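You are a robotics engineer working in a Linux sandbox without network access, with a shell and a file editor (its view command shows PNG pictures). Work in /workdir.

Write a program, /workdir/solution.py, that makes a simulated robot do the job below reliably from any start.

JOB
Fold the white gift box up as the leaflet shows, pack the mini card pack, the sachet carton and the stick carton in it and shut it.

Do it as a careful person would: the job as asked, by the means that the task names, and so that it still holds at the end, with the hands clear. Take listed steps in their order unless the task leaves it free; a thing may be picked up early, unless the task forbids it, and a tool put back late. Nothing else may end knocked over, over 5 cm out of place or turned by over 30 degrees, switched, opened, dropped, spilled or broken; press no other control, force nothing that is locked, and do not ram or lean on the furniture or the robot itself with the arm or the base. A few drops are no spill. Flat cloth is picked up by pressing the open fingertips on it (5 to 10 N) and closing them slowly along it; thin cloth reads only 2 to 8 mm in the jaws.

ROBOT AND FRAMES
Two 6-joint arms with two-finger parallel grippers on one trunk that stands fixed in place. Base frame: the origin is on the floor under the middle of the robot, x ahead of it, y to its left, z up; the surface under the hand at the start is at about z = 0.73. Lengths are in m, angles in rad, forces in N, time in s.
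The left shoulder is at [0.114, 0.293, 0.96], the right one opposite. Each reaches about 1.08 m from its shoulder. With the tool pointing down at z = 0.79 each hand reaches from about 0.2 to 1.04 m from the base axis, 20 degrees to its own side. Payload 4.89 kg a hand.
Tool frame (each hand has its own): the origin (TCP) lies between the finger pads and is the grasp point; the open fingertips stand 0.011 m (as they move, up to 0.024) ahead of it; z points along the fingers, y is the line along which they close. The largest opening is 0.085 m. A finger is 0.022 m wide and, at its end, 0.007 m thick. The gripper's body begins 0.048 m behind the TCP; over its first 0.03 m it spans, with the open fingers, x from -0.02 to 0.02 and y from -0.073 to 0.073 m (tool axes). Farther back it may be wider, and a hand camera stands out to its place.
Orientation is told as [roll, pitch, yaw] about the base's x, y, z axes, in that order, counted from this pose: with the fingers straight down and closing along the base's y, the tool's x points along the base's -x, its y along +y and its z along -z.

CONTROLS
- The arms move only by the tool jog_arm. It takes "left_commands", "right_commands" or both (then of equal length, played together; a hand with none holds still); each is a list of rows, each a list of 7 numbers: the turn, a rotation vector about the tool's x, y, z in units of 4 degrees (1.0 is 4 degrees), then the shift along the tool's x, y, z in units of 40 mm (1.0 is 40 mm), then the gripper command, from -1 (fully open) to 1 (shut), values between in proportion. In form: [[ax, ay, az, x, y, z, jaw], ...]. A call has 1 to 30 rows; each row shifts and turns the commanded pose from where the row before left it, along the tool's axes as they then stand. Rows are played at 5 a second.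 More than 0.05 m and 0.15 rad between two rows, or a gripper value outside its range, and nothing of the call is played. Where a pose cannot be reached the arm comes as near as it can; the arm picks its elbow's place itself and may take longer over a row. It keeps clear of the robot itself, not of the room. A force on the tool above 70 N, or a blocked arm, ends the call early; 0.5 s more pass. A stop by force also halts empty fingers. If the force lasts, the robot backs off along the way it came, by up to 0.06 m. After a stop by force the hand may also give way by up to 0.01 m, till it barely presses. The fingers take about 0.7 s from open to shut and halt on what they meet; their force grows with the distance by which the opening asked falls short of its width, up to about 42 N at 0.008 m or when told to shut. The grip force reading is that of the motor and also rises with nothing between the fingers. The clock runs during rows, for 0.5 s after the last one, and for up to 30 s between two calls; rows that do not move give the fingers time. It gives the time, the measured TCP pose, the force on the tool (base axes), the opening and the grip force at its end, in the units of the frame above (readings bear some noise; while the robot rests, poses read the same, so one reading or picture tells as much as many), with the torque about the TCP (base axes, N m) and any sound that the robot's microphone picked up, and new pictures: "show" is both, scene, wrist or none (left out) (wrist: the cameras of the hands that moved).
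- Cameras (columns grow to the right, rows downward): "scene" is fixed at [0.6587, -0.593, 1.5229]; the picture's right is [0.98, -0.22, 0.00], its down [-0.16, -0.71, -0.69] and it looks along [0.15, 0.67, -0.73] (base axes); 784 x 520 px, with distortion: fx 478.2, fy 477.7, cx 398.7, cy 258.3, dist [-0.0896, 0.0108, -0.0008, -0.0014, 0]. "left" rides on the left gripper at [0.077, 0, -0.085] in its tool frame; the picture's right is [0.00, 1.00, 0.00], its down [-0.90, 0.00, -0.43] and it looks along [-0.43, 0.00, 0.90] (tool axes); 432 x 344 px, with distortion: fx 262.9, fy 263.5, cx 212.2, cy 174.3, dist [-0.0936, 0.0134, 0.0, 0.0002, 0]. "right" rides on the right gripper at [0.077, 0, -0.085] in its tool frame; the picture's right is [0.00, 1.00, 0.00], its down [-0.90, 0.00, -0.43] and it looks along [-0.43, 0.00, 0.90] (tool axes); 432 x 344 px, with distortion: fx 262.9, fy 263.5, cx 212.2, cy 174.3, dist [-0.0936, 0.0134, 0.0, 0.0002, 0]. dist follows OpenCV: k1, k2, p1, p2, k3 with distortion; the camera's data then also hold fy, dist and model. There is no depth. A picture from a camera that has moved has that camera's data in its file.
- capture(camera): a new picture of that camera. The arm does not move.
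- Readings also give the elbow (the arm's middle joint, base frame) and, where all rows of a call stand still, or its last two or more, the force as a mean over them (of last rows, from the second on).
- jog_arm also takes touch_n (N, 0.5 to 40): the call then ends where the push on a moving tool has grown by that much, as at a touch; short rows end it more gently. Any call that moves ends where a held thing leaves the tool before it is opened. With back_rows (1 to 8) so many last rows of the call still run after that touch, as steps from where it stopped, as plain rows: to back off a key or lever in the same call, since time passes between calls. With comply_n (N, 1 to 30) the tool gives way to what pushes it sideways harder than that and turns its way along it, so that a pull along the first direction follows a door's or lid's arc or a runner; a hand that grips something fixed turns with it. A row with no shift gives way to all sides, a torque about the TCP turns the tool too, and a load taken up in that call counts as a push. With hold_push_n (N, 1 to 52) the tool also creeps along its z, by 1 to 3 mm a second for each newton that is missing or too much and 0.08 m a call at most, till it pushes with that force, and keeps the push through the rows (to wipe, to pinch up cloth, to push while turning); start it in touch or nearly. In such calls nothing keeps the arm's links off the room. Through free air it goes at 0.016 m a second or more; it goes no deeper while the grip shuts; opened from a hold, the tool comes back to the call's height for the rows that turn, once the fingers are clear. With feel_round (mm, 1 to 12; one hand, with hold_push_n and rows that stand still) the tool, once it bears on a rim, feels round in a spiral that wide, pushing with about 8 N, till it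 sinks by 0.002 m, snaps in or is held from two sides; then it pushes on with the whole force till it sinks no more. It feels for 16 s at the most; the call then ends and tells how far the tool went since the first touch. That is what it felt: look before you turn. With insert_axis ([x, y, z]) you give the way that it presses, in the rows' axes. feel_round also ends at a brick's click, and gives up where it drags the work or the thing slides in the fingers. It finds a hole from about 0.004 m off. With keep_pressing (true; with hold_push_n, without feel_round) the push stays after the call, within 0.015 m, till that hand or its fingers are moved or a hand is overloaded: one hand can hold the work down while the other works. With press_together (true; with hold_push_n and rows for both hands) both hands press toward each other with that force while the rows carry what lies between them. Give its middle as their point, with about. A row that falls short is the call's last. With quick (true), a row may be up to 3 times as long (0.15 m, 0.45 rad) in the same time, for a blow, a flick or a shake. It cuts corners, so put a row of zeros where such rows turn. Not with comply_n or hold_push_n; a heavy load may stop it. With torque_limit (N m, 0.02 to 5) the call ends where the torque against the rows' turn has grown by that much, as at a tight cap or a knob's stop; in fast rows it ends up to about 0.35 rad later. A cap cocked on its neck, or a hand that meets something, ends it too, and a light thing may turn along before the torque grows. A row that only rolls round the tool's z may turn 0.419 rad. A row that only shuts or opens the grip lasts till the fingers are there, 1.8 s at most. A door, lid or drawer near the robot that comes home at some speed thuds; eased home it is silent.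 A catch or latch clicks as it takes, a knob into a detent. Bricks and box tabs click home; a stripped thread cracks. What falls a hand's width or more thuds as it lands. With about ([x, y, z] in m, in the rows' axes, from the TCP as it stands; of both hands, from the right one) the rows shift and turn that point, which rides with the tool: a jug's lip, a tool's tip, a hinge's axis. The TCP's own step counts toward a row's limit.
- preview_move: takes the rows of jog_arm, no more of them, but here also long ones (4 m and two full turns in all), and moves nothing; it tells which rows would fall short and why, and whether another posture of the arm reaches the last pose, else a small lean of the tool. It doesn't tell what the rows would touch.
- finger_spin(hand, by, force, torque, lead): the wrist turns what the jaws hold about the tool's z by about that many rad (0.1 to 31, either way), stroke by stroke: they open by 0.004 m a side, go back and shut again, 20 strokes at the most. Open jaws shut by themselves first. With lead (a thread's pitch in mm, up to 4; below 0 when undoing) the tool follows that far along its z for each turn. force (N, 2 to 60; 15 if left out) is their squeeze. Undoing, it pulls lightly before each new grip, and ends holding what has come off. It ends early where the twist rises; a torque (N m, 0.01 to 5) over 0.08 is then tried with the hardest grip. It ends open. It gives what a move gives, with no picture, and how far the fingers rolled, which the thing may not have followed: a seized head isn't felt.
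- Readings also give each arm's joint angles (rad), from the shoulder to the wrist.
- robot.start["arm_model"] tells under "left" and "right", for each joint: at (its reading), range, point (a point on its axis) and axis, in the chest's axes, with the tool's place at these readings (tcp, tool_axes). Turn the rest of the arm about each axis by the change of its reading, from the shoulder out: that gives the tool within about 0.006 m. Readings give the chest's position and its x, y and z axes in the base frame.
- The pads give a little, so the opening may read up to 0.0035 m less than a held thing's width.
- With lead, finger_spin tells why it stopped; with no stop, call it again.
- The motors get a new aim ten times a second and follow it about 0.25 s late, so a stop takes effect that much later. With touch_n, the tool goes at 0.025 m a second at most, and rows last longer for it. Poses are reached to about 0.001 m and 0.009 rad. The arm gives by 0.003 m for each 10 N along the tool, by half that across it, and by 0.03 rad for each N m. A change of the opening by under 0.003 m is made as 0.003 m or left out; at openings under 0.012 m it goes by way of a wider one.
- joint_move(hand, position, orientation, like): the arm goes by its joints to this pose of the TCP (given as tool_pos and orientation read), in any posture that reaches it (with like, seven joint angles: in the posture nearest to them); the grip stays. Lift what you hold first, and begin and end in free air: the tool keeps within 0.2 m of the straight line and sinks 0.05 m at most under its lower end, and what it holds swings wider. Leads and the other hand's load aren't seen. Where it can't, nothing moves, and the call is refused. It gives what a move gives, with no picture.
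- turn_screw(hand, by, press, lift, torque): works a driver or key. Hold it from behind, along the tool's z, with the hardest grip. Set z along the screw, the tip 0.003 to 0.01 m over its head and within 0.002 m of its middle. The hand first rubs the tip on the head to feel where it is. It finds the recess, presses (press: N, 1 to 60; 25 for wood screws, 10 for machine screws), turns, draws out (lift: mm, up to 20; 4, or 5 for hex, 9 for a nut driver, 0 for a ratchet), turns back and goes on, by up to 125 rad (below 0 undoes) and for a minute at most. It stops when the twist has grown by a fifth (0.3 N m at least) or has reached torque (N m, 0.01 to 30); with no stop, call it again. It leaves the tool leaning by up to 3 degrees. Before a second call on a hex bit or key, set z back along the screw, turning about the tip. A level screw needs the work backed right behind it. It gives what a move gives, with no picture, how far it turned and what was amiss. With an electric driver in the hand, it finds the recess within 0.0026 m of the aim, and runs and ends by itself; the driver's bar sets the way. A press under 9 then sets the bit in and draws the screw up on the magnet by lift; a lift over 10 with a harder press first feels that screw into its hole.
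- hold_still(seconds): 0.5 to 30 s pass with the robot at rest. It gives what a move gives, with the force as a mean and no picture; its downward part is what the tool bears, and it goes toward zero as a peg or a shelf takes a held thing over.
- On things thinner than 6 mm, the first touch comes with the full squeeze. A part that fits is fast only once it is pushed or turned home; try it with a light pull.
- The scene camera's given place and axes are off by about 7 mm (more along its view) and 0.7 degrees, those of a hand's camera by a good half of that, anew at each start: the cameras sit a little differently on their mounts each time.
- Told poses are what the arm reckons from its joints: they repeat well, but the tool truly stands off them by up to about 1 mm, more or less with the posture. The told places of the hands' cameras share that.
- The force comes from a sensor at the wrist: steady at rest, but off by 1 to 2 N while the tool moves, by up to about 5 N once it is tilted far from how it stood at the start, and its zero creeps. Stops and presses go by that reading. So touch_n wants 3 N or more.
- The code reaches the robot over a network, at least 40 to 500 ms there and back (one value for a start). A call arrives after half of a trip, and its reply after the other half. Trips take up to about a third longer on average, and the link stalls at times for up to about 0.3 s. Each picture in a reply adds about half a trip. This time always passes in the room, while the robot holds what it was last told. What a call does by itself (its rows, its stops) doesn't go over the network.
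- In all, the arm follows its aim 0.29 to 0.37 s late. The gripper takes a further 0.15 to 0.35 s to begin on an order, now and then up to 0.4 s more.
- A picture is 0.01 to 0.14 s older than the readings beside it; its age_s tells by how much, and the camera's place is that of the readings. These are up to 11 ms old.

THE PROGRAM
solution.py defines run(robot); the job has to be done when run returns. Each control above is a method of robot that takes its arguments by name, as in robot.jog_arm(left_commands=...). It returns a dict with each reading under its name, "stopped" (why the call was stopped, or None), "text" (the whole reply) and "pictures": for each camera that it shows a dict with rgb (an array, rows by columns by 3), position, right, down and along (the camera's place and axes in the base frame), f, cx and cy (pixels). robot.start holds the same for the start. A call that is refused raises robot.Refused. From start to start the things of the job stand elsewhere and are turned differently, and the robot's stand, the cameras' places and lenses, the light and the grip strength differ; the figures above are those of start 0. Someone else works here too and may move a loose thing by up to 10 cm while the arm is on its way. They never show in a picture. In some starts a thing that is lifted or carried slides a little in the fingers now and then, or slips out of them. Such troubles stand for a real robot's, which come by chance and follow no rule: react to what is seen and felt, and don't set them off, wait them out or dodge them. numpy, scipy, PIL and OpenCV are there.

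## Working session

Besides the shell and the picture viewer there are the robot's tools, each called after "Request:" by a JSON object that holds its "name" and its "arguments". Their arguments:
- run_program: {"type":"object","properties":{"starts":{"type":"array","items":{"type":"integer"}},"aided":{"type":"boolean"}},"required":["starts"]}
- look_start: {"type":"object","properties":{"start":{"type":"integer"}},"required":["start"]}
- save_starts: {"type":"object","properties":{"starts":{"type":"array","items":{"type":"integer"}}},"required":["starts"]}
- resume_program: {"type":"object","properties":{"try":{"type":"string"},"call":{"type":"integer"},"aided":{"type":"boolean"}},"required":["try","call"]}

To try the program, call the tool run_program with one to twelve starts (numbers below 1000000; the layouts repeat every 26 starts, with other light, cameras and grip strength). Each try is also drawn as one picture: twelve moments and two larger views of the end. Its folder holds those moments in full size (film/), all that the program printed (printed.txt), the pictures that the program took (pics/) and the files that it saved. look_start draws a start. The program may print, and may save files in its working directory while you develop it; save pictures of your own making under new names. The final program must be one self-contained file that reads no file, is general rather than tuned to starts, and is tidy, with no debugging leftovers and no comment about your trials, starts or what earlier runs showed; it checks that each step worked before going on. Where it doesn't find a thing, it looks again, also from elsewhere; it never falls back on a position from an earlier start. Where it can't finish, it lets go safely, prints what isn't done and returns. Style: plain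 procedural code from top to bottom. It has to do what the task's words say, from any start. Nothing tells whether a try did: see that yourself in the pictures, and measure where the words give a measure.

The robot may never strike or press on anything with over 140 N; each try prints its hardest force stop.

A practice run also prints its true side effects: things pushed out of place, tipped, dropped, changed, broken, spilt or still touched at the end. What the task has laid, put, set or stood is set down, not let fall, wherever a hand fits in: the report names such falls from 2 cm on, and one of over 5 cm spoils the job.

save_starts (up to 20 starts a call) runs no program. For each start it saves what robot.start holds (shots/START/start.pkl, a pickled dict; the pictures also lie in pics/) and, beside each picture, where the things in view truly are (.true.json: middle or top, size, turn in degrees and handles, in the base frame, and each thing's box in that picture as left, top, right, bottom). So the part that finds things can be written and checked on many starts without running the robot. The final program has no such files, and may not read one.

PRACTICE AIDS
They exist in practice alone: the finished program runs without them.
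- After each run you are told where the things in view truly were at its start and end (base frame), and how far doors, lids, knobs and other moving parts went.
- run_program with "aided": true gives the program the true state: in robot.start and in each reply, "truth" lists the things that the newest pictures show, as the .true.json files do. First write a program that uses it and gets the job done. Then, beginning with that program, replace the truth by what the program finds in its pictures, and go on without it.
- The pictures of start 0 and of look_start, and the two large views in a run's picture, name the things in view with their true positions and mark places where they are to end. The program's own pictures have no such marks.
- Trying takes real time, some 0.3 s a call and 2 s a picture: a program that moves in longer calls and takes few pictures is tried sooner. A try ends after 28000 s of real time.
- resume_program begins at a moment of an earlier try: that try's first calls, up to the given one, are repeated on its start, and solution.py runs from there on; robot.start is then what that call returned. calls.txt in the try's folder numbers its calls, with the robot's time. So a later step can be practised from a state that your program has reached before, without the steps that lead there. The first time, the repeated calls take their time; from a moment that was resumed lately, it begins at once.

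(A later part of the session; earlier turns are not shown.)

```bash
cd /workdir; ls; wc -l dev/p_*.py; cat dev/p_move.py
```

```text
bak
dev
pics
runs
shots
solution.py
start0
  296 dev/p_fold.py
  116 dev/p_lid.py
  288 dev/p_move.py
  160 dev/p_pack.py
   39 dev/p_run.py
  456 dev/p_see.py
 1355 total
import re

import cv2
import numpy as np
from scipy.optimize import least_squares
from scipy.spatial.transform import Rotation

# Box frame, in mm: origin under the middle of the base, +x toward the side
# that faces the robot, +y toward the lid, +z up from the table.
SIDE_X, EAR_Y, WALL_Y, WALL = 101.5, 78.2, 81.5, 58.2
LID_Y, FLAP_Y, WING_X = 139.7, 292.6, 97.0
WING, FLAP, STRIP, INNER = 49.4, 49.4, 6.9, 54.6
HALF = 1.5
TABLE_Z = 730.0
X, Y, Z = np.eye(3)
ARM_BASE = {"left": np.array([60.0, 420.0, 960.0]), "right": np.array([60.0, -420.0, 960.0])}

FORK = 70.0
SIDE_LIMITS, EAR_LIMITS = (82, 98), (83, 101)
EDGE_INSET = 60.0
ELBOW_ROOM = 525.0
GRASP_REACH = 922.0

# Length and width of each item, and where it goes in the box.
SIZES = {"mini card pack": (80.0, 52.0), "sachet carton": (85.0, 48.0), "stick carton": (75.0, 26.0)}
SLOTS = {"mini card pack": (-45.0, -4.0), "sachet carton": (43.0, -4.0), "stick carton": (0.0, 54.0)}
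ITEM_HEIGHT, ITEM_TOP = 16.0, 19.5
# Colours as the logarithms of red and of blue over green, counted from the white card's.
TINTS = {"mini card pack": (0.15, -1.42), "sachet carton": (0.57, -0.83), "stick carton": (-0.87, -0.44),
         "tray": (-0.54, 0.02), "robot": (-0.27, 0.27), "purple": (0.5, 0.3)}

state = {}


class Unfinished(Exception):
    """A step cannot be completed."""


# ---------------------------------------------------------------- geometry

def turn(axis, degrees):
    return cv2.Rodrigues(np.asarray(axis, float) * np.radians(degrees))[0]


def heading(vector):
    return float(np.degrees(np.arctan2(vector[1], vector[0])))


def unit(degrees):
    return np.array([np.cos(np.radians(degrees)), np.sin(np.radians(degrees)), 0.0])


def wrap(degrees, period=360.0):
    return (degrees + period / 2) % period - period / 2


def attitude(camera=0.0, toward=0.0, lean=0.0):
    """Tool axes: camera on the side `camera`, top leaning by `lean` to the side `toward`."""
    return turn(unit(toward + 90), lean) @ turn(Z, camera) @ np.diag([1.0, -1.0, -1.0])


def box_origin():
    return np.array([state["box"]["x"], state["box"]["y"], TABLE_Z])


def box_axes():
    return turn(Z, state["box"]["yaw"])


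def set_box(origin, yaw):
    state["box"].update(x=origin[0], y=origin[1], yaw=yaw)


def to_world(point):
    return box_origin() + np.asarray(point, float) @ box_axes().T


def to_box(point):
    return (np.asarray(point, float) - box_origin()) @ box_axes()


def shoulder_side(hand):
    return heading(to_box(ARM_BASE[hand]))


def stretch(hand, point):
    """Level distance of a point from a shoulder."""
    return float(np.linalg.norm((point - ARM_BASE[hand])[:2]))


def table_side():
    """Direction from the robot into the table, and the one along its edge to the right."""
    return unit(state["inward"]), unit(state["inward"] - 90)


def wall_lean(hand, point, axes):
    """Degrees that the left hand must lean to the right for its wrist to stay short of the table's left end."""
    wrist = to_world(point - 253 * axes[:, 2])
    slant = np.radians(heading(wrist - ARM_BASE[hand]) - state["inward"]) + np.arcsin(min(1.0, 134 / stretch(hand, wrist)))
    extent = 194 * np.cos(slant) - 60 * np.sin(slant) - wrist @ table_side()[1]
    return max(0.0, extent + 6 - state["left end"]) / 3.5 if hand == "left" else 0.0


def off_wall(hand, point, axes):
    """The turn, in the box frame, that gives a hand that lean."""
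    return turn(table_side()[0] @ box_axes(), wall_lean(hand, point, axes))


def tip_length(opening):
    """How far the fingertips stand ahead of the TCP."""
    return np.sqrt(57.5 ** 2 - (opening / 2 - 5.7) ** 2) - 33.0


def bulge(axes, direction):
    """How far the shut fingertips reach from their middle along a direction."""
    return 11 * abs(axes[:, 0] @ direction) + 6.5 * abs(axes[:, 1] @ direction)


# ---------------------------------------------------------------- motion

def measured(hand):
    reply = state["reply"]
    axes = Rotation.from_euler("xyz", reply[hand + "_orientation"]).as_matrix() @ np.diag([-1.0, 1.0, -1.0])
    return 1000 * np.array(reply[hand + "_tool_pos"]), axes


def opening(hand):
    return 1000 * state["reply"][hand + "_grip_width"]


def fingertips(waypoint):
    place, axes, gap = waypoint
    return to_box(place + axes[:, 2] * tip_length(gap))


def tip(hand):
    return fingertips((*measured(hand), opening(hand)))


def force(hand):
    """Force on the tool in box axes, counted from its last rest in free air."""
    return (np.array(state["reply"][hand + "_force"]) - state[hand + "_zero"]) @ box_axes()


def settle(hand):
    """Take the present pose and force of a free hand as its reference."""
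    state[hand] = measured(hand)
    state[hand + "_zero"] = np.array(state["reply"][hand + "_force"])


def at(point, axes, gap=0.0):
    """Waypoint with the middle of the fingertips at a point of the box frame."""
    axes = box_axes() @ axes
    return to_world(point) - axes[:, 2] * tip_length(gap), axes, gap


def shifted(hand, shift, gap=None):
    place, axes = state[hand]
    return place + box_axes() @ np.asarray(shift, float), axes, state[hand + "_gap"] if gap is None else gap


def lean_and_twist(hand, place, axes):
    """Split tool axes into a lean and a twist that never crosses the wrist's end stop."""
    up = -axes[:, 2]
    lean = unit(heading(up) + 90) * np.arccos(np.clip(up[2], -1, 1))
    twist = heading(Rotation.from_rotvec(-lean).apply(axes[:, 0]))
    inward = ARM_BASE[hand] - place - 242 * up
    offset = np.degrees(np.arcsin(min(1.0, 134 / np.hypot(*inward[:2]))))
    middle = heading(inward) + (offset if hand == "left" else -offset)
    return np.append(lean, middle + wrap(twist - middle)), middle


def plan(hand, waypoints, step):
    """Rows of jog_arm through the waypoints, with the pose after each row."""
    place, axes = state[hand]
    rows, poses = [], []
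    for goal, goal_axes, gap in waypoints:
        begin = place
        first, first_middle = lean_and_twist(hand, place, axes)
        last, last_middle = lean_and_twist(hand, goal, goal_axes)
        last[3] += wrap(last_middle - first_middle) - (last_middle - first_middle)
        if Rotation.from_matrix(axes.T @ goal_axes).magnitude() < 0.6:
            last[3] = first[3] + wrap(last[3] - first[3])
        swing = np.linalg.norm(last[:3] - first[:3]) ** 2 + np.radians(last[3] - first[3]) ** 2
        count = max(1, int(np.ceil(max(np.linalg.norm(goal - begin) / step, np.sqrt(swing) / 0.125) - 1e-6)))
        for share in np.arange(1, count + 1) / count:
            mix = first + share * (last - first)
            new_axes = Rotation.from_rotvec(mix[:3]).as_matrix() @ attitude(mix[3])
            new_place = begin + share * (goal - begin)
            spin = Rotation.from_matrix(axes.T @ new_axes).as_rotvec(degrees=True)
            rows.append([*(spin / 4), *(axes.T @ (new_place - place) / 40), np.clip(1 - gap / 42.5, -1, 1)])
            place, axes = new_place, new_axes
            poses.append((place, axes, gap))
    return [[float(value) for value in row] for row in rows], poses


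def move(hand, waypoints, step=45.0, rest=0, carrying=False, **options):
    """Play the waypoints; tells whether the move ran to its end."""
    rows, poses = plan(hand, waypoints, step)
    rows += [[0.0] * 6 + rows[-1][6:]] * rest
    state[hand + "_gap"] = waypoints[-1][2]
    for first in range(0, len(rows), 30):
        state["reply"] = state["robot"].jog_arm(**{hand + "_commands": rows[first:first + 30]}, **options)
        why = state["reply"]["stopped"]
        if why:
            state[hand] = measured(hand)
            if "left the tool" not in why:
                return False
            if carrying:
                raise Unfinished("the item slipped out of the fingers")
            row = re.search(r"row (\d+)", why)
            done = first + (int(row.group(1)) - 1 if row else 0)
            return move(hand, poses[min(done, len(poses) - 1):], step * 1.01, rest, **options)
    state[hand] = measured(hand) if "hold_push_n" in options else poses[-1][:2]
    return True


def wait(seconds):
    state["reply"] = state["robot"].hold_still(seconds=seconds)


def travel(hand, waypoints, step=45.0):
    """Move through free air and make sure that the hand got there."""
    for allowed in (2.5, 5.0):
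        done = move(hand, waypoints, step, rest=1)
        settle(hand)
        waypoints = waypoints[-1:]
        place, axes = state[hand]
        askew = np.degrees(Rotation.from_matrix(axes.T @ waypoints[0][1]).magnitude())
        if not done:
            break
        if np.linalg.norm(place - waypoints[0][0]) < allowed and askew < allowed / 1.5:
            return
    raise Unfinished(f"the {hand} hand did not reach its place")


def rise(hand, height=130.0):
    """Waypoint straight above the present one."""
    place, axes = state[hand]
    return shifted(hand, Z * max(0.0, height - to_box(place + 24 * axes[:, 2])[2]))


def go_over(hand, point, axes, gap=0.0, height=130.0):
    """Rise, cross over and come down to a point of the box frame."""
    travel(hand, [rise(hand, height), at((point[0], point[1], max(height, point[2])), axes, gap), at(point, axes, gap)])


def unpin(hand):
    """Lift a hand off the card and draw it back along its fingers."""
    move(hand, [shifted(hand, 12 * Z), shifted(hand, 12 * Z - 25 * state[hand][1][:, 2] @ box_axes())], step=12, rest=1)
    settle(hand)


def pin(hand, x, y, axes, push=22.0, height=2 * HALF):
    """Hold the card down with shut fingertips until the hand is moved again."""
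    level = height + bulge(axes, Z)
    state["pinning"] = hand
    go_over(hand, (x, y, level + 5), axes)
    move(hand, [at((x, y, level - 8 - 25 * (1 + axes[2, 2])), axes)], step=5)
    move(hand, [shifted(hand, 0 * Z)], rest=3, hold_push_n=push, keep_pressing=True)
    note("pin", hand, None)
    set_box(to_world(0.85 * (tip(hand) - (x, y, 0))), state["box"]["yaw"])
    if force(hand)[2] < 0.5 * push or tip(hand)[2] > level + 5:
        raise Unfinished("the card could not be held down")


def leaning_left(lean, toward=-45.0):
    """Axes for the left hand that lean to the near front, camera up and clear of the wrist's stop."""
    return attitude(min(toward + 180, shoulder_side("left") + 165), toward, lean)


def stow(hand):
    """Take a hand back in front of its own shoulder."""
    direction = state["inward"] - 15
    home = ARM_BASE[hand] + 380 * unit(direction)
    if np.linalg.norm(measured(hand)[0] - home) > 10:
        travel(hand, [rise(hand), (home, attitude(direction + 180), state[hand + "_gap"])])


def clear_hands():
    """Lift both hands off the work, the holding one last, and take the left one aside."""
    for hand in sorted(ARM_BASE, key=lambda name: name == state.get("pinning")):
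        if tip(hand)[2] > 125:
            continue
        unpin(hand)
        point, axes = np.array([250, -220, 150]), attitude(shoulder_side(hand))
        aside = [at(point, off_wall(hand, point, axes) @ axes)] if hand == "left" else []
        travel(hand, [rise(hand, 150), *aside])
```

```bash
cd /workdir; cat dev/p_fold.py
```

```text
# ---------------------------------------------------------------- folding

def flap_path(hinge, outward, length, axes, angles, depth, squeeze=0.0):
    """Fingertip waypoints that turn a flap about a level hinge through the given angles.

    The finger's face bears on the flap's edge, `depth` from its tip, until the flap
    passes the finger's own slope; from there the fingertip bears on the flap's back.
    """
    across = np.cross(outward, Z)
    along = axes[:, 2] - across * (axes[:, 2] @ across)
    along /= np.linalg.norm(along)
    face = np.cross(across, along) * np.sign(np.cross(across, along) @ (Z - outward))
    waypoints = []
    for angle, deep, extra in zip(*np.broadcast_arrays(angles, depth, squeeze)):
        cos, sin = np.cos(np.radians(angle)), np.sin(np.radians(angle))
        radial, ahead = cos * outward + sin * Z, cos * Z - sin * outward
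        edge = hinge + length * radial - HALF * ahead
        if radial @ face < 0:
            point = edge + deep * along + face * (extra - bulge(axes, face))
        else:
            point = edge - deep * radial + ahead * (extra - bulge(axes, ahead))
        waypoints.append(at(point, axes))
    return waypoints


def prise_up(hand, hinge, outward, length, axes, lift=35.0):
    """Lift a flap that lies flat on the table by pressing a fingertip against its edge."""
    half = bulge(axes, outward)
    foot = hinge * (1, 1, 0)
    go_over(hand, foot + outward * (length + half + 7) + 5 * Z, axes)
    move(hand, [at(foot + outward * (length + half + 7) - 2.5 * Z, axes)], step=4, rest=1)
    radius = length - 3
    for _ in range(5):
        move(hand, [at(foot + outward * (radius + half) - 2.5 * Z, axes)], step=3, rest=1)
        push = force(hand) @ outward
        note("edge", hand, None)
        if push > 7:
            break
        radius -= 2.5 if push < 3.5 else 1.5
    else:
        raise Unfinished("no edge was felt")
    radius += (push - 10) / 2.8
    path = []
    for angle in np.radians(np.linspace(lift / 17, lift, 12)):
        radial = np.cos(angle) * outward + np.sin(angle) * Z
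        path.append(at(foot + radial * radius + outward * half - 1.0 * Z, axes))
    move(hand, path)
    note("prised", hand)
    move(hand, [at(foot + outward * (radius + half + 8) + 20 * Z, axes), at(foot + outward * (radius + half + 8) + 2 * Z, axes)])
    return hinge + outward * (radius + 4 - length)


def fold_from_table(name, hinge, outward, length, axes, goal):
    """With the right hand, prise a panel off the table, fold it past its place and hold it till the crease has set."""
    angles = np.append(np.arange(14.0, goal, 6.0), goal)
    depth = np.interp(angles, [45, 85, 130], [0.2 * length, 0.28 * length, 0.34 * length])
    if state["box"][name] < 15:
        hinge = prise_up("right", hinge, outward, length, axes)
    else:
        go_over("right", hinge + (length + 18) * outward + 4 * Z, axes)
    move("right", flap_path(hinge, outward, length, axes, angles, depth, np.interp(angles, [40, 70], [2.5, 1.0])))
    wait(6)
    note("folded", "right")
    move("right", flap_path(hinge, outward, length, axes, np.arange(goal - 15, 0.4 * goal - 15, -15.0), 0.3 * length))


def fold_from_below(hinge, length, axes, goal):
    """With the left hand, do the same with a panel that stands out over the table's edge."""
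    angles = np.append(np.arange(0.0, goal, 6.0), goal)
    path = flap_path(hinge, X, length, axes, angles, 0.3 * length, np.interp(angles, [0, 6], [-6, 1.0]))
    go_over("left", fingertips(path[0]) + 32 * X, axes)
    move("left", path)
    wait(6)
    note("folded", "left")
    move("left", flap_path(hinge, X, length, axes, np.arange(goal - 15, 0.4 * goal - 15, -15.0), 0.3 * length))


def slide_box(allowed):
    """Unless the box is within `allowed` of its station, pinch the far side and slide it there."""
    origin, yaw = state["station"]
    axes, grip = attitude(90), np.array([-SIDE_X, 20, 38])
    for allowed in (allowed, 8, 8, 12):
        if np.linalg.norm(box_origin() - origin) < allowed and abs(wrap(state["box"]["yaw"] - yaw)) < allowed / 3:
            return
        go_over("right", grip, axes, 50)
        move("right", [at(grip, axes, 25), at(grip, axes)], rest=3)
        note("pinched", "right", None)
        begin, begin_yaw, path = box_origin(), state["box"]["yaw"], []
        for share in np.linspace(0.1, 1, 10):
            set_box(begin + share * (origin - begin), begin_yaw + share * wrap(yaw - begin_yaw))
            path.append(at(grip, axes))
        move("right", path, step=20, rest=1)
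        move("right", [shifted("right", 0 * X, 50)], rest=3)
        locate(y=20)
    raise Unfinished("the box could not be slid to its place")


def place_box(inset, leftward, yaw):
    state["station"] = choose_station(inset, leftward, yaw), yaw
    slide_box(4)


def carry_out(step, limits, y=0.0):
    """Do a step, then measure the named panels' angles; do it over, a little harder, while one is out of its limits."""
    for attempt in range(3):
        if state["station"]:
            slide_box(10)
        before = {name: state["box"][name] for name in limits}
        try:
            step(attempt)
            state["box"].update({name: sum(limit) / 2 for name, limit in limits.items()})
        except Unfinished as trouble:
            print("Trouble:", trouble)
            state["box"].update(before)
        clear_hands()
        locate(*limits, y=y)
        amiss = [name for name, (low, high) in limits.items() if not low <= state["box"][name] <= high]
        note("amiss", None, amiss)
        if not amiss:
            return
    raise Unfinished("not in place: " + ", ".join(amiss))


def drag_to_edge():
    """Draw the blank to the table's edge under two fingertips."""
    for _ in range(7):
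        way = (choose_station(100, 0, state["box"]["yaw"]) - box_origin()) @ box_axes()
        if np.linalg.norm(way) < 18:
            return
        stroke = way * min(1.4, 240 / np.linalg.norm(way))
        start = 70 * table_side()[1] @ box_axes() - 0.15 * stroke
        while stretch("right", to_world(start)) > 895 and start[1] < 240:
            start += 5 * Y
        go_over("right", start + 9 * Z, attitude(0), 85, height=90)
        move("right", [at(start - 2 * Z, attitude(0), 85)], step=4)
        move("right", [at(start + stroke - 2 * Z, attitude(0), 85)], step=15)
        set_box(to_world(0.66 * stroke), state["box"]["yaw"])
        locate()
    raise Unfinished("the blank could not be drawn to the table's edge")


def fold_far_side(attempt):
    travel("right", [rise("right"), at((-175, 15, 130), attitude(90))])
    pin("left", 35, -45, leaning_left(33, shoulder_side("left") - 15))
    fold_from_table("far side", np.array([-SIDE_X, 15, HALF]), -X, WALL, attitude(90, 0, 2), 157 + 5 * attempt)


def fold_near_side(attempt):
    pin("right", -35, 35, attitude(90))
    fold_from_below(np.array([SIDE_X, -35, HALF]), WALL, attitude(-52, -52, 42), 164 + 5 * attempt)


def fold_sides():
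    drag_to_edge()
    carry_out(fold_far_side, {"far side": SIDE_LIMITS, "far front ear": (-60, 20), "far back ear": (-60, 20)})
    place_box(EDGE_INSET, 0, working_yaw())
    carry_out(fold_near_side, {"near side": SIDE_LIMITS, "near front ear": (-60, 20), "near back ear": (-60, 20)})


def fold_ear(hand, sx, sy, axes, goal, lean=0.0):
    """Sweep an ear in with shut fingers that at first lean back; pushed high up, it would dig into the wall below."""
    poses = []
    for angle in np.linspace(-56, goal, 17):
        cos, sin = np.cos(np.radians(angle)), np.sin(np.radians(angle))
        radial, ahead = np.array([-sx * sin, sy * cos, 0]), np.array([-sx * cos, -sy * sin, 0])
        back = lean * np.interp(angle, [-56, 10, 65, 120], [0.5, 1, 1, 0])
        leaned = turn(unit(heading((sx, sy)) + 90), back) @ axes
        overhang = max(0.0, 30 * (leaned[:, 2] @ ahead) / leaned[2, 2])
        reach = np.interp(angle, [45, 100], [49, 42]) * radial - ahead * (HALF + bulge(leaned, ahead) + overhang)
        poses.append((reach + (sx * SIDE_X, sy * EAR_Y, 26 - 0.4 * back), leaned))
    go_over(hand, *poses[0], height=90)
    if not move(hand, [at(*pose) for pose in poses], touch_n=14):
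        raise Unfinished("an ear stuck")
    wait(4)
    note("ear", hand)
    move(hand, [at(*pose) for pose in poses[:7:-2]] + [at(poses[8][0] + 60 * Z, poses[8][1])])


def straighten_side(hand, sx, axes):
    """Push a side upright again; it sags while its ears are folded."""
    hinge = np.array([sx * SIDE_X, -15, HALF])
    path = flap_path(hinge, sx * X, WALL, axes, [52.0, 66.0, 80.0, 99.0], 12.0)
    go_over(hand, fingertips(path[0]), axes, height=80)
    move(hand, path[1:], step=2.5, touch_n=5)
    note("straight", hand)
    move(hand, path[:1])


def fold_three_ears(attempt):
    travel("right", [rise("right"), at((-140, -110, 130), attitude(90))])
    pin("left", 28, -50, leaning_left(35), 26)
    for name, sx, sy in (("far front ear", -1, -1), ("far back ear", -1, 1), ("near back ear", 1, 1)):
        if state["box"][name] < EAR_LIMITS[0]:
            room = stretch("right", to_world((150 * sx, 100 * sy, 0)))
            lean = np.interp(room, [340, 490, 800, 920], [0, 28, 28, 0])
            fold_ear("right", sx, sy, attitude(90 + 45 * sx * sy), 160 + 4 * attempt, lean)
    straighten_side("right", -1, attitude(90))


def fold_last_ear(attempt):
    pin("right", -30, 40, attitude(90, 150, 8), 26)
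    if state["box"]["near side"] < 72:
        straighten_side("left", 1, attitude(-50, -50, 45))
    if state["box"]["near front ear"] < EAR_LIMITS[0]:
        fold_ear("left", 1, -1, attitude(shoulder_side("left") + 165, -70, 28), 158 + 4 * attempt)
    straighten_side("left", 1, attitude(-50, -50, 45))


def fold_ears():
    """The right hand cannot work close to its shoulder, so the box may have to go farther in for a while."""
    cramped = 305 - stretch("right", to_world((150, 100, 0)))
    if cramped > 0:
        place_box(EDGE_INSET + 10 + cramped, 0, working_yaw())
    carry_out(fold_three_ears, {"near side": (60, 100), "far side": SIDE_LIMITS, "far front ear": EAR_LIMITS,
                                "far back ear": EAR_LIMITS, "near back ear": EAR_LIMITS})
    if cramped > 0:
        place_box(EDGE_INSET, 0, working_yaw())
    carry_out(fold_last_ear, {"near side": SIDE_LIMITS, "near front ear": EAR_LIMITS})


def lift_from_below(points, axes):
    """Slip the left fingertips under a panel beside the table's edge, raise it through the points and let it back."""
    go_over("left", points[0] + (48, 0, -8), axes, height=90)
    if not move("left", [at(points[0] - 8 * Z, axes)], step=5, touch_n=8):
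        move("left", [shifted("left", 50 * X)])
        raise Unfinished("the fingers did not get under the card")
    move("left", [at(point, axes) for point in points], rest=8)
    note("lifted", "left")
    move("left", [at(point, axes) for point in points[:3:-2]] + [at(points[4] + 50 * X, axes)])


def raise_front():
    axes = attitude(-25, -25, 50)
    hinge = np.array([0, -WALL_Y, HALF])
    points = []
    for angle in np.radians(np.arange(0, 91, 7.5)):
        radial, ahead = np.cos(angle) * -Y + np.sin(angle) * Z, np.cos(angle) * Z + np.sin(angle) * Y
        under = 15 * np.cos(angle) + HALF + bulge(axes, ahead)
        points.append(hinge + 88 * X + np.interp(angle, [0, 1.57], [85, 48]) * radial - under * ahead)
    lift_from_below(points, axes)


def straddle(outer, inner, lean=21.0):
    """Tip middle, axes and opening that put the left fingertips on two (y, z) points."""
    span = np.subtract(inner, outer)
    pitch = np.degrees(np.arctan2(span[1], span[0]))
    middle = np.append(30.0, np.add(inner, outer) / 2) + turn(X, pitch) @ Z * 11 * np.sin(np.radians(lean))
    return middle, turn(X, pitch) @ attitude(0, 0, lean), float(np.linalg.norm(span))


def roll_front():
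    path = []
    for angle in np.arange(0.0, 181.0, 7.5):
        half, full = np.radians(angle / 2), np.radians(angle)
        radial = np.array([np.sin(full), np.cos(full)])
        reach = np.interp(angle, [90, 135, 150], [41, 52, 64])
        inner = (np.array([-WALL_Y, WALL + HALF]) + STRIP * np.array([np.sin(half), np.cos(half)])
                 + (min(reach, INNER), reach) * radial + HALF * np.array([-radial[1], radial[0]]))
        inner[1] = max(inner[1], np.interp(angle, [160, 180], [5.5, 8.5]))
        outer = np.array([min(-WALL_Y - HALF, inner[0] - np.interp(angle, [0, 45, 90], [38, 33, 0])), 0.0])
        outer[1] = inner[1] - (inner[0] - outer[0]) * np.tan(np.radians(np.interp(angle, [0, 45, 90, 130], [55, 55, 22, 0])))
        path.append(straddle(outer, inner))
    first, axes, gap = path[0]
    start = first + (0, -92, -34)
    travel("left", [at(start + (90, -10, 10), axes, gap), at(start, axes, gap)])
    move("left", [at(first + (0, -45, -8), axes, gap), at(first, axes, gap)], step=10, rest=1)
    move("left", [at(*pose) for pose in path[1:17]], step=5, rest=1)
    move("left", [at(*pose) for pose in path[17:23]], step=2.5, rest=1)
    middle, axes, gap = path[-1]
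    move("left", [at(middle, axes, 0)], step=2, rest=2)
    note("pinch", "left")
    move("left", [at(middle, axes, 40)], rest=3)


def seat_tabs():
    """Press the wall's top down so that the tabs go right into their slots."""
    axes = attitude(0, 0, 15)
    top = np.array([25, -WALL_Y + 5, WALL + 2 * HALF + bulge(axes, Z)])
    travel("left", [rise("left", 85), at(top + 12 * Z, axes)])
    move("left", [at(top - 7 * Z, axes)], step=4)
    move("left", [shifted("left", 0 * Z)], rest=8, hold_push_n=26)
    note("seat", "left")
    if force("left")[2] < 12 or abs(tip("left")[2] - top[2]) > 5:
        raise Unfinished("the front wall does not stand firm")


def lock_front(attempt):
    pin("right", -30, 40, attitude(90, 150, 8), 26)
    raise_front()
    roll_front()
    seat_tabs()
    state["box"].update({"wall top": 86.0, "inner wall": 94.0})


def fold_front():
    carry_out(lock_front, {"front wall": (85, 95)})
```

```bash
cd /workdir; cat dev/p_see.py
```

```text
# ---------------------------------------------------------------- the box as a model

def blank_panels():
    """Each panel's parent and flat outline, counterclockwise; its crease joins the last corner to the first."""
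    def across(*half):
        return [*half, *[(-x, y) for x, y in half[::-1]]]

    panels = {
        "base": (None, across((SIDE_X, -WALL_Y), (SIDE_X, WALL_Y))),
        "front wall": ("base", across((-102.5, -WALL_Y), (-102.5, -LID_Y))),
        "wall top": ("front wall", across((-98.5, -LID_Y), (-98.5, -LID_Y - STRIP))),
        "inner wall": ("wall top", across((-98.5, -LID_Y - STRIP), (-95.5, -201.6))),
        "back wall": ("base", across((102.5, WALL_Y), (102.5, LID_Y))),
        "lid": ("back wall", across((WING_X, LID_Y), (WING_X, FLAP_Y))),
        "flap": ("lid", across((93.5, FLAP_Y), (80.5, FLAP_Y + FLAP)))}
    ear = [(157.5, EAR_Y), (157.5, 118), (147, 137.3), (104.5, 137.3), (104.5, EAR_Y)]
    wing = [(WING_X, 146), (104, 147), (116, 154), (130, 171), (WING_X + WING, 200), (WING_X + WING, 266), (WING_X, 285)]
    for name, sx in (("near", 1), ("far", -1)):
        side = [(SIDE_X, -EAR_Y), (SIDE_X + WALL, -EAR_Y), (SIDE_X + WALL, EAR_Y), (SIDE_X, EAR_Y)]
        panels[name + " side"] = "base", [(sx * x, y) for x, y in side[::sx]]
        panels[name + " wing"] = "lid", [(sx * x, y) for x, y in wing[::sx]]
        for end, sy in (("front", -1), ("back", 1)):
            panels[f"{name} {end} ear"] = name + " side", [(sx * x, sy * y) for x, y in ear[::sx * sy]]
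    return {name: (parent, np.array([(x, y, HALF) for x, y in outline])) for name, (parent, outline) in panels.items()}


PANELS = blank_panels()
# Panels with few edges of their own are judged by those that they carry too.
WITNESSES = {"front wall": ["front wall", "wall top", "inner wall"], "lid": ["lid", "near wing", "far wing", "flap"],
             "back wall": ["back wall", "lid", "near wing", "far wing", "flap"]}
POSE_DOUBTS = {"x": 20.0, "y": 20.0, "yaw": 5.0}


def panel_frames(model):
    """The turn and shift that take each panel from the flat blank to its place in the base frame."""
    frames = {"base": (turn(Z, model["yaw"]), np.array([model["x"], model["y"], TABLE_Z]))}
    for name, (parent, outline) in list(PANELS.items())[1:]:
        crease = outline[0] - outline[-1]
        fold = turn(crease / np.linalg.norm(crease), model[name])
        axes, shift = frames[parent]
        frames[name] = axes @ fold, axes @ (outline[0] - fold @ outline[0]) + shift
    return frames


def first_panel(frames, eye, points):
    """Along the sight line to each point, the share of the way at which it first meets a panel."""
    first = np.full(len(points), np.inf)
    for name, (axes, shift) in frames.items():
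        start, way = (eye - shift) @ axes, (points - eye) @ axes
        share = (HALF - start[2]) / np.where(np.abs(way[:, 2]) < 1e-6, 1e-6, way[:, 2])
        outline = PANELS[name][1]
        inward = np.cross(Z, np.roll(outline, -1, 0) - outline)
        inside = ((start + share[:, None] * way) @ inward.T > np.sum(outline * inward, 1)).all(1)
        first = np.where(inside & (share > 0), np.minimum(first, share), first)
    return first


def outline_marks():
    """Points along each panel's outline: panel, flat place, way out of the panel, and whether it is on a crease."""
    marks = []
    for name, (_, outline) in PANELS.items():
        for first, second in zip(outline, np.roll(outline, -1, 0)):
            length = np.linalg.norm(second - first)
            along = (second - first) / length
            marks += [(name, first + step * along, np.cross(along, Z)) for step in np.arange(5.0, length - 3, 7.0)]
    names, spots, outward = map(np.array, zip(*marks))
    flat = dict.fromkeys(PANELS, (np.eye(3), 0 * Z))
    return names, spots, outward, first_panel(flat, 1e6 * Z, spots + 2 * outward) < 2


MARKS = outline_marks()
PANEL_OF_MARK = [list(PANELS).index(name) for name in MARKS[0]]


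def place_marks(frames, names, spots):
    points = np.zeros(spots.shape)
    for name, (axes, shift) in frames.items():
        mine = names == name
        points[..., mine, :] = spots[..., mine, :] @ axes.T + shift
    return points


def edge_marks(view, model):
    """The marks that a camera can see: on the box's silhouette, or on a brown cut edge that faces it."""
    frames, eye = panel_frames(model), camera_pose(view, model)[0]
    names, spots, outward, creased = MARKS
    sight = np.array([(eye - frames[name][1]) @ frames[name][0] for name in PANELS])[PANEL_OF_MARK] - spots
    sight /= np.linalg.norm(sight, axis=1, keepdims=True)
    cut = ~creased & (np.sum(sight * outward, 1) > 0.6)
    spots = spots + np.outer(np.sign(sight[:, 2]) * ~cut, HALF * Z)
    points = place_marks(frames, names, np.array([spots, spots + 5 * outward, spots - 4 * outward]))
    shares = first_panel(frames, eye, points.reshape(-1, 3)).reshape(3, -1)
    free = (shares.min(0) > 0.993) & (shares[1] > np.where(creased, 2, 1.04)) & (np.abs(sight[:, 2]) > 0.15)
    broadside = np.abs(np.sum(sight * np.cross(outward, Z), 1)) < 0.8
    shown = np.where(cut, shares[0] > 0.993, free) & broadside & in_sight(view, project(view, points[0], model))
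    return names[shown], spots[shown], outward[shown], cut[shown]


# ---------------------------------------------------------------- seeing

def as_view(camera, picture):
    rgb = picture["rgb"].astype(np.float32)
    shades = cv2.GaussianBlur(np.dstack([rgb[..., 2] - 0.35 * rgb[..., 0], rgb[..., 2]]), (0, 0), 0.6)
    return {"camera": camera, "rgb": rgb, "shades": shades, "white": np.percentile(shades[..., 0], 95),
            "place": 1000 * np.array(picture["position"]),
            "axes": np.array([picture["right"], picture["down"], picture["along"]]),
            "focal": np.array([picture["f"], picture["fy"]]), "centre": np.array([picture["cx"], picture["cy"]]),
            "dist": picture["dist"]}


def snap(camera):
    return as_view(camera, state["robot"].capture(camera=camera)["pictures"][camera])


def camera_pose(view, model):
    """The told place and axes of a camera, corrected by how it sits on its mount."""
    error = np.array([model.get((view["camera"], k), 0.0) for k in range(6)])
    return view["place"] + error[:3] @ view["axes"], turn(error[3:], 1) @ view["axes"]


def project(view, points, model=None):
    place, axes = camera_pose(view, model or state["box"])
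    local = (points - place) @ axes.T
    depth = np.maximum(local[..., 2], 1.0)
    x, y = local[..., 0] / depth, local[..., 1] / depth
    k1, k2, p1, p2, k3 = view["dist"]
    square = x * x + y * y
    scale = 1 + square * (k1 + square * (k2 + square * k3))
    bent = np.stack([x * scale + 2 * p1 * x * y + p2 * (square + 2 * x * x),
                     y * scale + 2 * p2 * x * y + p1 * (square + 2 * y * y)], -1)
    return np.clip(bent * view["focal"] + view["centre"], -1e4, 1e4)


def in_sight(view, pixels):
    """Inside the picture and clear of the open fingers."""
    inside = np.all((pixels > 3) & (pixels < np.array(view["rgb"].shape[1::-1]) - 4), -1)
    x, y = np.moveaxis((pixels - view["centre"]) / view["focal"], -1, 0)
    return inside & ((view["camera"] == "scene") | (y < 0.13) | (np.abs(x) < 0.28))


def sample(image, pixels):
    pixels = pixels.astype(np.float32)
    return cv2.remap(image, pixels[..., 0], pixels[..., 1], cv2.INTER_LINEAR, borderMode=cv2.BORDER_REPLICATE)


def find_edges(view, model, span):
    """Search across each visible edge of the model for the end of the white card or the dark line of a cut."""
    names, spots, outward, cut = edge_marks(view, model)
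    if len(names) == 0:
        return names, spots, np.zeros((0, 2)), np.zeros((0, 2)), np.zeros(0), np.zeros(0)
    steps = np.array([0 * outward, np.cross(outward, Z), outward])
    pixels, ahead, beyond = project(view, place_marks(panel_frames(model), names, spots + steps), model)
    along = (ahead - pixels) / (np.linalg.norm(ahead - pixels, axis=1, keepdims=True) + 1e-9)
    normal = along[:, ::-1] * (1, -1)
    normal *= np.where(np.sum((beyond - pixels) * normal, 1) < 0, -1, 1)[:, None]
    steps = np.arange(-span - 3.5, span + 3.6, 0.5)
    line = pixels[:, None] + steps[:, None] * normal[:, None]
    card, blue = np.moveaxis(sum(sample(view["shades"], line + side * along[:, None]) for side in (-2, 0, 2)) / 3, 2, 0)
    valley = np.sqrt(np.maximum(blue[:, :-12] - blue[:, 6:-6], 0) * np.maximum(blue[:, 12:] - blue[:, 6:-6], 0))
    drop, steps = np.where(cut[:, None], 0.4 * valley, card[:, 4:-8] - card[:, 8:-4]), steps[6:-6]
    best = 1 + np.argmax((drop * np.exp(-0.7 * (steps / span) ** 2))[:, 1:-1], 1)
    before, peak, after = (drop[np.arange(len(best)), best + k] for k in (-1, 0, 1))
    offset = steps[best] + 0.25 * np.clip((after - before) / np.maximum(2 * peak - before - after, 1e-6), -2, 2)
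    return names, spots, pixels, normal, offset, np.clip(peak / (0.07 * view["white"]) - 0.5, 0, 1)


def agreement(view, model, panels=tuple(PANELS), slack=1.5):
    """How many edge points of the named panels the picture bears out, and how many it should show."""
    names, _, _, _, offset, clear = find_edges(view, model, 2 * slack)
    named = np.isin(names, panels)
    return float(np.sum(named * clear * np.exp(-(offset / slack) ** 4))), int(named.sum())


def fit(views, model, doubts, spans=(12, 8, 5, 3, 2.5)):
    """Adjust the model's values named in `doubts`, each within about its doubt, to the edges seen."""
    keys, scale = list(doubts), np.array(list(doubts.values()), float)
    first = np.array([model.get(key, 0.0) for key in keys])
    change = np.zeros(len(keys))

    def changed(amounts):
        return {**model, **dict(zip(keys, first + amounts * scale))}

    for span in spans:
        slopes, misses, weights = [], [], []
        for view in views:
            names, spots, pixels, normal, offset, clear = find_edges(view, changed(change), span)
            nudged = (changed(change + 0.01 * step) for step in np.eye(len(keys)))
            shifts = [project(view, place_marks(panel_frames(other), names, spots), other) - pixels for other in nudged]
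            slopes.append(100 * np.sum(shifts * normal, 2).T)
            misses.append(offset), weights.append(clear)
        slopes, misses, weights = map(np.concatenate, (slopes, misses, weights))
        step = np.zeros(len(keys))
        for spread in np.geomspace(span, span / 5, 6):
            weighted = slopes.T * weights / (1 + ((misses - slopes @ step) / spread) ** 2) ** 2
            step = np.linalg.solve(weighted @ slopes + np.eye(len(keys)), weighted @ misses - change)
        change += step
    return changed(change)


def table_plan(view, middle, direction, half_sizes, cell, height=0.0):
    """The picture laid flat on a level plane; rows run along `direction`. Unseen cells are black."""
    rows, columns = (np.arange(-half, half + cell / 2, cell) for half in half_sizes)
    points = middle * (1, 1, 0) + rows[:, None, None] * unit(direction) + columns[:, None] * unit(direction + 90)
    points[..., 2] = TABLE_Z + height
    pixels = project(view, points)
    return sample(view["rgb"], pixels) * in_sight(view, pixels)[..., None], points


def warmth(rgb):
    """High on wood, low on card, floor and walls."""
    return (rgb[..., 0] - rgb[..., 2]) / (rgb[..., 0] + rgb[..., 2] + 10)


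def search_box(view, middle, reach, yaws):
    """Where the box's outline, pale inside and wood around, matches the picture best."""
    cell, half = 4.0, 90
    rgb, points = table_plan(view, middle, 0, (reach + 300, reach + 300), cell)
    lit = (rgb.min(2) > 0.25 * np.percentile(view["rgb"], 95)) & (np.abs(warmth(rgb)) < 0.5)
    if lit.sum() < 500:
        return state["box"]
    tone = np.clip((warmth(rgb) - np.median(warmth(rgb)[lit])) / 0.15, -1, 1) * lit
    best = -np.inf, None
    for yaw in yaws:
        shape = np.zeros((2 * half + 1, 2 * half + 1), np.uint8)
        for name, (axes, _) in (frames := panel_frames({**state["box"], "x": 0.0, "y": 0.0, "yaw": yaw})).items():
            corners = (PANELS[name][1] @ axes.T + frames[name][1])[:, 1::-1] / cell + half
            cv2.fillConvexPoly(shape, np.round(corners).astype(np.int32), 1)
        ring = cv2.dilate(shape, np.ones((9, 9), np.uint8)) - shape
        rim = shape - cv2.erode(shape, np.ones((9, 9), np.uint8))
        kernel = ring / ring.sum() - 0.7 * rim / rim.sum() - 0.3 * shape / shape.sum()
        score = cv2.filter2D(tone.astype(np.float32), -1, kernel, borderType=cv2.BORDER_CONSTANT)
        score[np.linalg.norm((points - middle)[..., :2], axis=-1) > reach] = -1
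        if score.max() > best[0]:
            x, y, _ = points.reshape(-1, 3)[score.argmax()]
            best = score.max(), {**state["box"], "x": x, "y": y, "yaw": float(yaw)}
    return best[1]


def tint_of(rgb):
    level = np.log(rgb + 6)
    return level[..., ::2] - level[..., 1:2]


def learn_white(view):
    """Take a camera's colour cast from the bare floor of the box."""
    rgb, _ = table_plan(view, box_origin(), 0, (60, 60), 4.0)
    seen = rgb[rgb.min(2) > 50]
    state["white"][view["camera"]] = np.median(tint_of(seen), 0) if len(seen) > 50 else np.zeros(2)


def coloured(view, rgb, name, palest=0.5):
    """The cells that have the hue of the named thing, with at least the share `palest` of its strength."""
    colours = np.array(list(TINTS.values()))
    along = (tint_of(rgb) - state["white"][view["camera"]]) @ colours.T / np.linalg.norm(colours, axis=1)
    mine = (along.argmax(-1) == list(TINTS).index(name)) & (along.max(-1) > palest * np.linalg.norm(TINTS[name]))
    return (mine & (rgb.max(-1) > 28)).astype(np.uint8)


def corners_of(name, yaw):
    return np.array([(sx, sy, 0) for sx in (-0.5, 0.5) for sy in (-0.5, 0.5)]) * (*SIZES[name], 0) @ turn(Z, yaw).T


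def fit_item(view, name, spots):
    """Middle and heading of an item whose silhouette encloses the spots, and how badly it fits them."""
    eye = camera_pose(view, state["box"])[0]
    ways = np.array([unit(degrees)[:2] for degrees in range(0, 360, 15)])
    extent = np.percentile(spots @ ways.T, 99.9, axis=0)
    shrink = (eye[2] - TABLE_Z - ITEM_TOP) / (eye[2] - TABLE_Z - ITEM_TOP + ITEM_HEIGHT)

    def misses(pose):
        top = corners_of(name, pose[2])[:, :2] + pose[:2]
        outline = np.vstack([top, eye[:2] + shrink * (top - eye[:2])])
        return (outline @ ways.T).max(0) - 1.5 - extent

    centre, sides, angle = cv2.minAreaRect(spots.astype(np.float32))
    result = least_squares(misses, [*centre, angle + 90 * (sides[0] < sides[1])], loss="soft_l1")
    return np.array([*result.x[:2], TABLE_Z]), result.x[2], np.abs(result.fun).mean()


def find_item(view, name, middle, reach):
    """The best fit of an item within reach of `middle`, or None. From close by it may be pale with glare."""
    cell, area = 1.0 if reach < 300 else 2.0, np.prod(SIZES[name])
    rgb, points = table_plan(view, middle, 0, (reach, reach), cell, ITEM_TOP)
    nearness = np.exp(-np.sum((points - middle)[..., :2] ** 2, -1) / (0.7 * reach) ** 2)
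    fits = []
    for palest in (0.5, 0.35, 0.22) if reach < 300 else (0.5,):
        mask = coloured(view, rgb, name, palest)
        _, labels, sizes, _ = cv2.connectedComponentsWithStats(mask)
        mask *= sizes[labels, cv2.CC_STAT_AREA] * cell ** 2 < 2.5 * area
        solid = cv2.morphologyEx(mask, cv2.MORPH_OPEN, np.ones((3, 3), np.uint8))
        _, labels = cv2.connectedComponents(cv2.dilate(solid, np.ones((int(16 / cell),) * 2, np.uint8)))
        patch = labels == np.bincount(labels[solid > 0], nearness[solid > 0], minlength=1).argmax()
        if np.sum(solid[patch]) * cell ** 2 > 0.1 * area:
            fits.append(fit_item(view, name, points[patch & (mask > 0)][:, :2]))
    found = min(fits, key=lambda one: one[2], default=None)
    note("item", None, (name, found, view))
    return found


def find_table_edge(views):
    """Heading into the table and the distance of its near edge from the robot's axis."""
    views = [view for view in views if view["camera"] != "scene"]
    middle, best = box_origin(), None
    directions = state["box"]["yaw"] + 180 + np.arange(-45.0, 45.1, 1.5)
    for cell in (4.0, 1.0):
        best = (-np.inf,)
        for direction in directions:
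            drops = 0.0
            for view in views:
                rgb, points = table_plan(view, middle - 200 * unit(direction), direction, (160, 420), cell)
                seen = rgb.min(2) > 20
                wood = np.clip(warmth(rgb) - np.percentile(warmth(view["rgb"]), 10), 0, 0.15)
                gap = max(2, int(4 / cell))
                inside = points[gap // 2:-gap // 2, 0] @ unit(direction) < view["place"] @ unit(direction)
                drops = drops + inside * np.maximum((wood[gap:] - wood[:-gap]) * seen[gap:] * seen[:-gap], 0).sum(1) * cell
            if drops.max() > best[0]:
                best = drops.max(), direction, points[drops.argmax() + gap // 2, 0] @ unit(direction)
        directions = best[1] + np.arange(-1.2, 1.3, 0.2)
    note("edge", None, best)
    if best[0] < 15:
        raise Unfinished("the table's edge was not found")
    return wrap(best[1]), best[2]


def find_table_end(views):
    """How far to the left the wood reaches; a wall may stand right behind it."""
    inward, rightward = table_side()
    middle = (state["edge"] + 250) * inward + (box_origin() @ rightward - 700) * rightward
    levels = []
    for view in views:
        rgb, points = table_plan(view, middle, state["inward"] + 90, (500, 230), 4.0)
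        levels.append([np.percentile(row[seen], 75) if seen.sum() > 30 else np.nan
                       for row, seen in zip(warmth(rgb), rgb.min(2) > 20)])
    level = np.fmax.reduce(levels)
    drops = level[:-4] - np.fmax.accumulate(level[::-1])[::-1][4:]
    return -points[np.argmax(np.nan_to_num(drops, nan=0.04)) + 2, 0] @ rightward


def find_tray(views):
    """Points of the tray, as far as the pictures show it near the box."""
    found = []
    for view in views:
        rgb, points = table_plan(view, box_origin(), 0, (520, 520), 4.0, 8.0)
        found.append(points[cv2.morphologyEx(coloured(view, rgb, "tray"), cv2.MORPH_OPEN, np.ones((3, 3), np.uint8)) > 0])
    return np.unique(np.concatenate(found), axis=0)


def look(hand, x, y, camera=0.0, height=230.0, lean=0.0):
    """Take a hand's picture from over a point of the box frame, or from as near to it as the arm reaches."""
    axes = attitude(camera, camera + 180, lean)
    wrist = to_world((x, y, 0) - 253 * axes[:, 2])
    excess = max(0.0, 1 - np.interp(height, [130, 300], [890, 825]) / stretch(hand, wrist))
    foot = (x, y, 0) + excess * (ARM_BASE[hand] - wrist) @ box_axes() * (1, 1, 0)
    aside = off_wall(hand, foot, axes)
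    go_over(hand, foot + height * aside @ Z, aside @ axes, 85)
    return snap(hand)


def mount_doubts(camera):
    share = 2.0 if camera == "scene" else 1.0
    return {(camera, k): share * (4.0 if k < 3 else 0.5) for k in range(6)}


def share_seen(view, model):
    found, expected = agreement(view, model)
    return found / max(expected, 50)


def working_yaw():
    """Square to the table's edge, or with the lid turned away where it would come too near the right shoulder."""
    room = state["edge"] - ARM_BASE["right"] @ table_side()[0]
    return state["inward"] + 180 + np.interp(room, [280, 420], [16, 0])


def near_tray(origin, yaw):
    """Whether the box, folded as far as it is, would come near the tray at this place."""
    frames = panel_frames({**state["box"], "x": origin[0], "y": origin[1], "yaw": yaw})
    corners = np.vstack([PANELS[name][1] @ axes.T + shift for name, (axes, shift) in frames.items()])
    hull = cv2.convexHull(corners[:, :2].astype(np.float32))
    return sum(cv2.pointPolygonTest(hull, (x, y), True) > -18 for x, y, _ in state["tray"]) > 3


def choose_station(inset, leftward, yaw):
    """A place `inset` from the table's edge that both arms reach well and where the box stays clear of the tray."""
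    inward, rightward = table_side()
    best = max(np.interp(state["inward"], [-45, 0], [-150, 120]), ELBOW_ROOM - state["left end"]) - leftward
    for along in best + np.arange(0, 300, 8.0):
        station = (state["edge"] + inset) * inward + along * rightward + TABLE_Z * Z
        if not near_tray(station, yaw) and not near_tray(0.7 * station + 0.3 * box_origin(), state["box"]["yaw"]):
            break
    note("station", None, [inset, along])
    return station


def survey():
    """Find the blank, the table's edge and the tray, and learn how the cameras sit on their mounts."""
    views = [as_view(camera, state["reply"]["pictures"][camera]) for camera in ("scene", "right")]
    for attempt in range(3):
        guesses = [search_box(view, 650 * X, 800, range(0, 360, 5)) for view in views]
        guesses = [fit([view], guess, {**POSE_DOUBTS, **mount_doubts(view["camera"])}) for view, guess in zip(views, guesses)]
        shares = [share_seen(view, guess) for view, guess in zip(views, guesses)]
        note("first", None, shares)
        if max(shares) > 0.55:
            break
        place = np.array([560.0, -420.0 * attempt, TABLE_Z + 380])
        travel("right", [(place, attitude(180 - 25 * attempt), 85)])
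        views = [snap("scene"), snap("right")]
    else:
        raise Unfinished("the blank was not found")
    state["box"].update({key: guesses[np.argmax(shares)][key] for key in POSE_DOUBTS})
    overview = views[0]
    for attempt in range(2):
        side = shoulder_side("right")
        views = [look("right", 40, 215, side - 100, 200), look("right", 60, 70, side - 20), look("right", 50, -110, side + 70, 200)]
        views.append(snap("scene"))
        state["box"] = search_box(views[1], box_origin(), 130, state["box"]["yaw"] + np.arange(-30, 31, 3))
        state["box"] = fit(views, state["box"], {**POSE_DOUBTS, **mount_doubts("right"), **mount_doubts("scene")}, (14, 12, 8, 5, 3, 2.5))
        note("survey", None, views)
        if min(share_seen(view, state["box"]) for view in views[:3]) > 0.6:
            break
    else:
        raise Unfinished("the blank could not be measured")
    learn_white(views[1])
    learn_white(overview)
    state["inward"], state["edge"] = find_table_edge(views)
    state["left end"] = find_table_end([overview, views[-1]])
    note("end", None, [state["left end"]])
    state["tray"] = find_tray(views)


def fit_folds(view, model, panels):
    """Fit the box's place and its folds; the named panels may stand at any angle."""
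    model = fit([view], model, POSE_DOUBTS)
    for name in panels:
        scores = {}
        for angle in np.arange(-51.0 if name.endswith(" ear") else 0.0, 118.0, 3.0):
            found, expected = agreement(view, {**model, name: angle}, WITNESSES.get(name, [name]), 2.0)
            scores[angle] = 1.5 * found - 0.5 * expected - 0.02 * abs(angle - model[name])
        model = fit([view], {**model, name: max(scores, key=scores.get)}, {name: 4.0}, (3, 2.5))
    folds = {name: 4.0 for name in PANELS if abs(model[name]) > 3 and name not in ("wall top", "inner wall")}
    return fit([view], model, {**POSE_DOUBTS, **folds}, (6, 4, 3, 2.5))


def locate(*panels, y=60.0, hand="right"):
    """Measure where the box is and how its panels stand, from elsewhere too if need be."""
    for x, side, camera in ((-45, 0, 0), (-10, -40, 60), (-20, 30, -40)):
        view = look(hand, x, y + side, camera, 250, 15)
        model = fit_folds(view, state["box"], panels)
        if share_seen(view, model) < 0.65:
            found = search_box(view, box_origin(), 160, state["box"]["yaw"] + np.arange(-45, 46, 3))
            model = max(model, fit_folds(view, found, panels), key=lambda other: share_seen(view, other))
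        note("fit", None, (view, panels, model))
        if share_seen(view, model) > 0.55:
            state["box"] = model
            return view
    raise Unfinished("the box was not found again")
```

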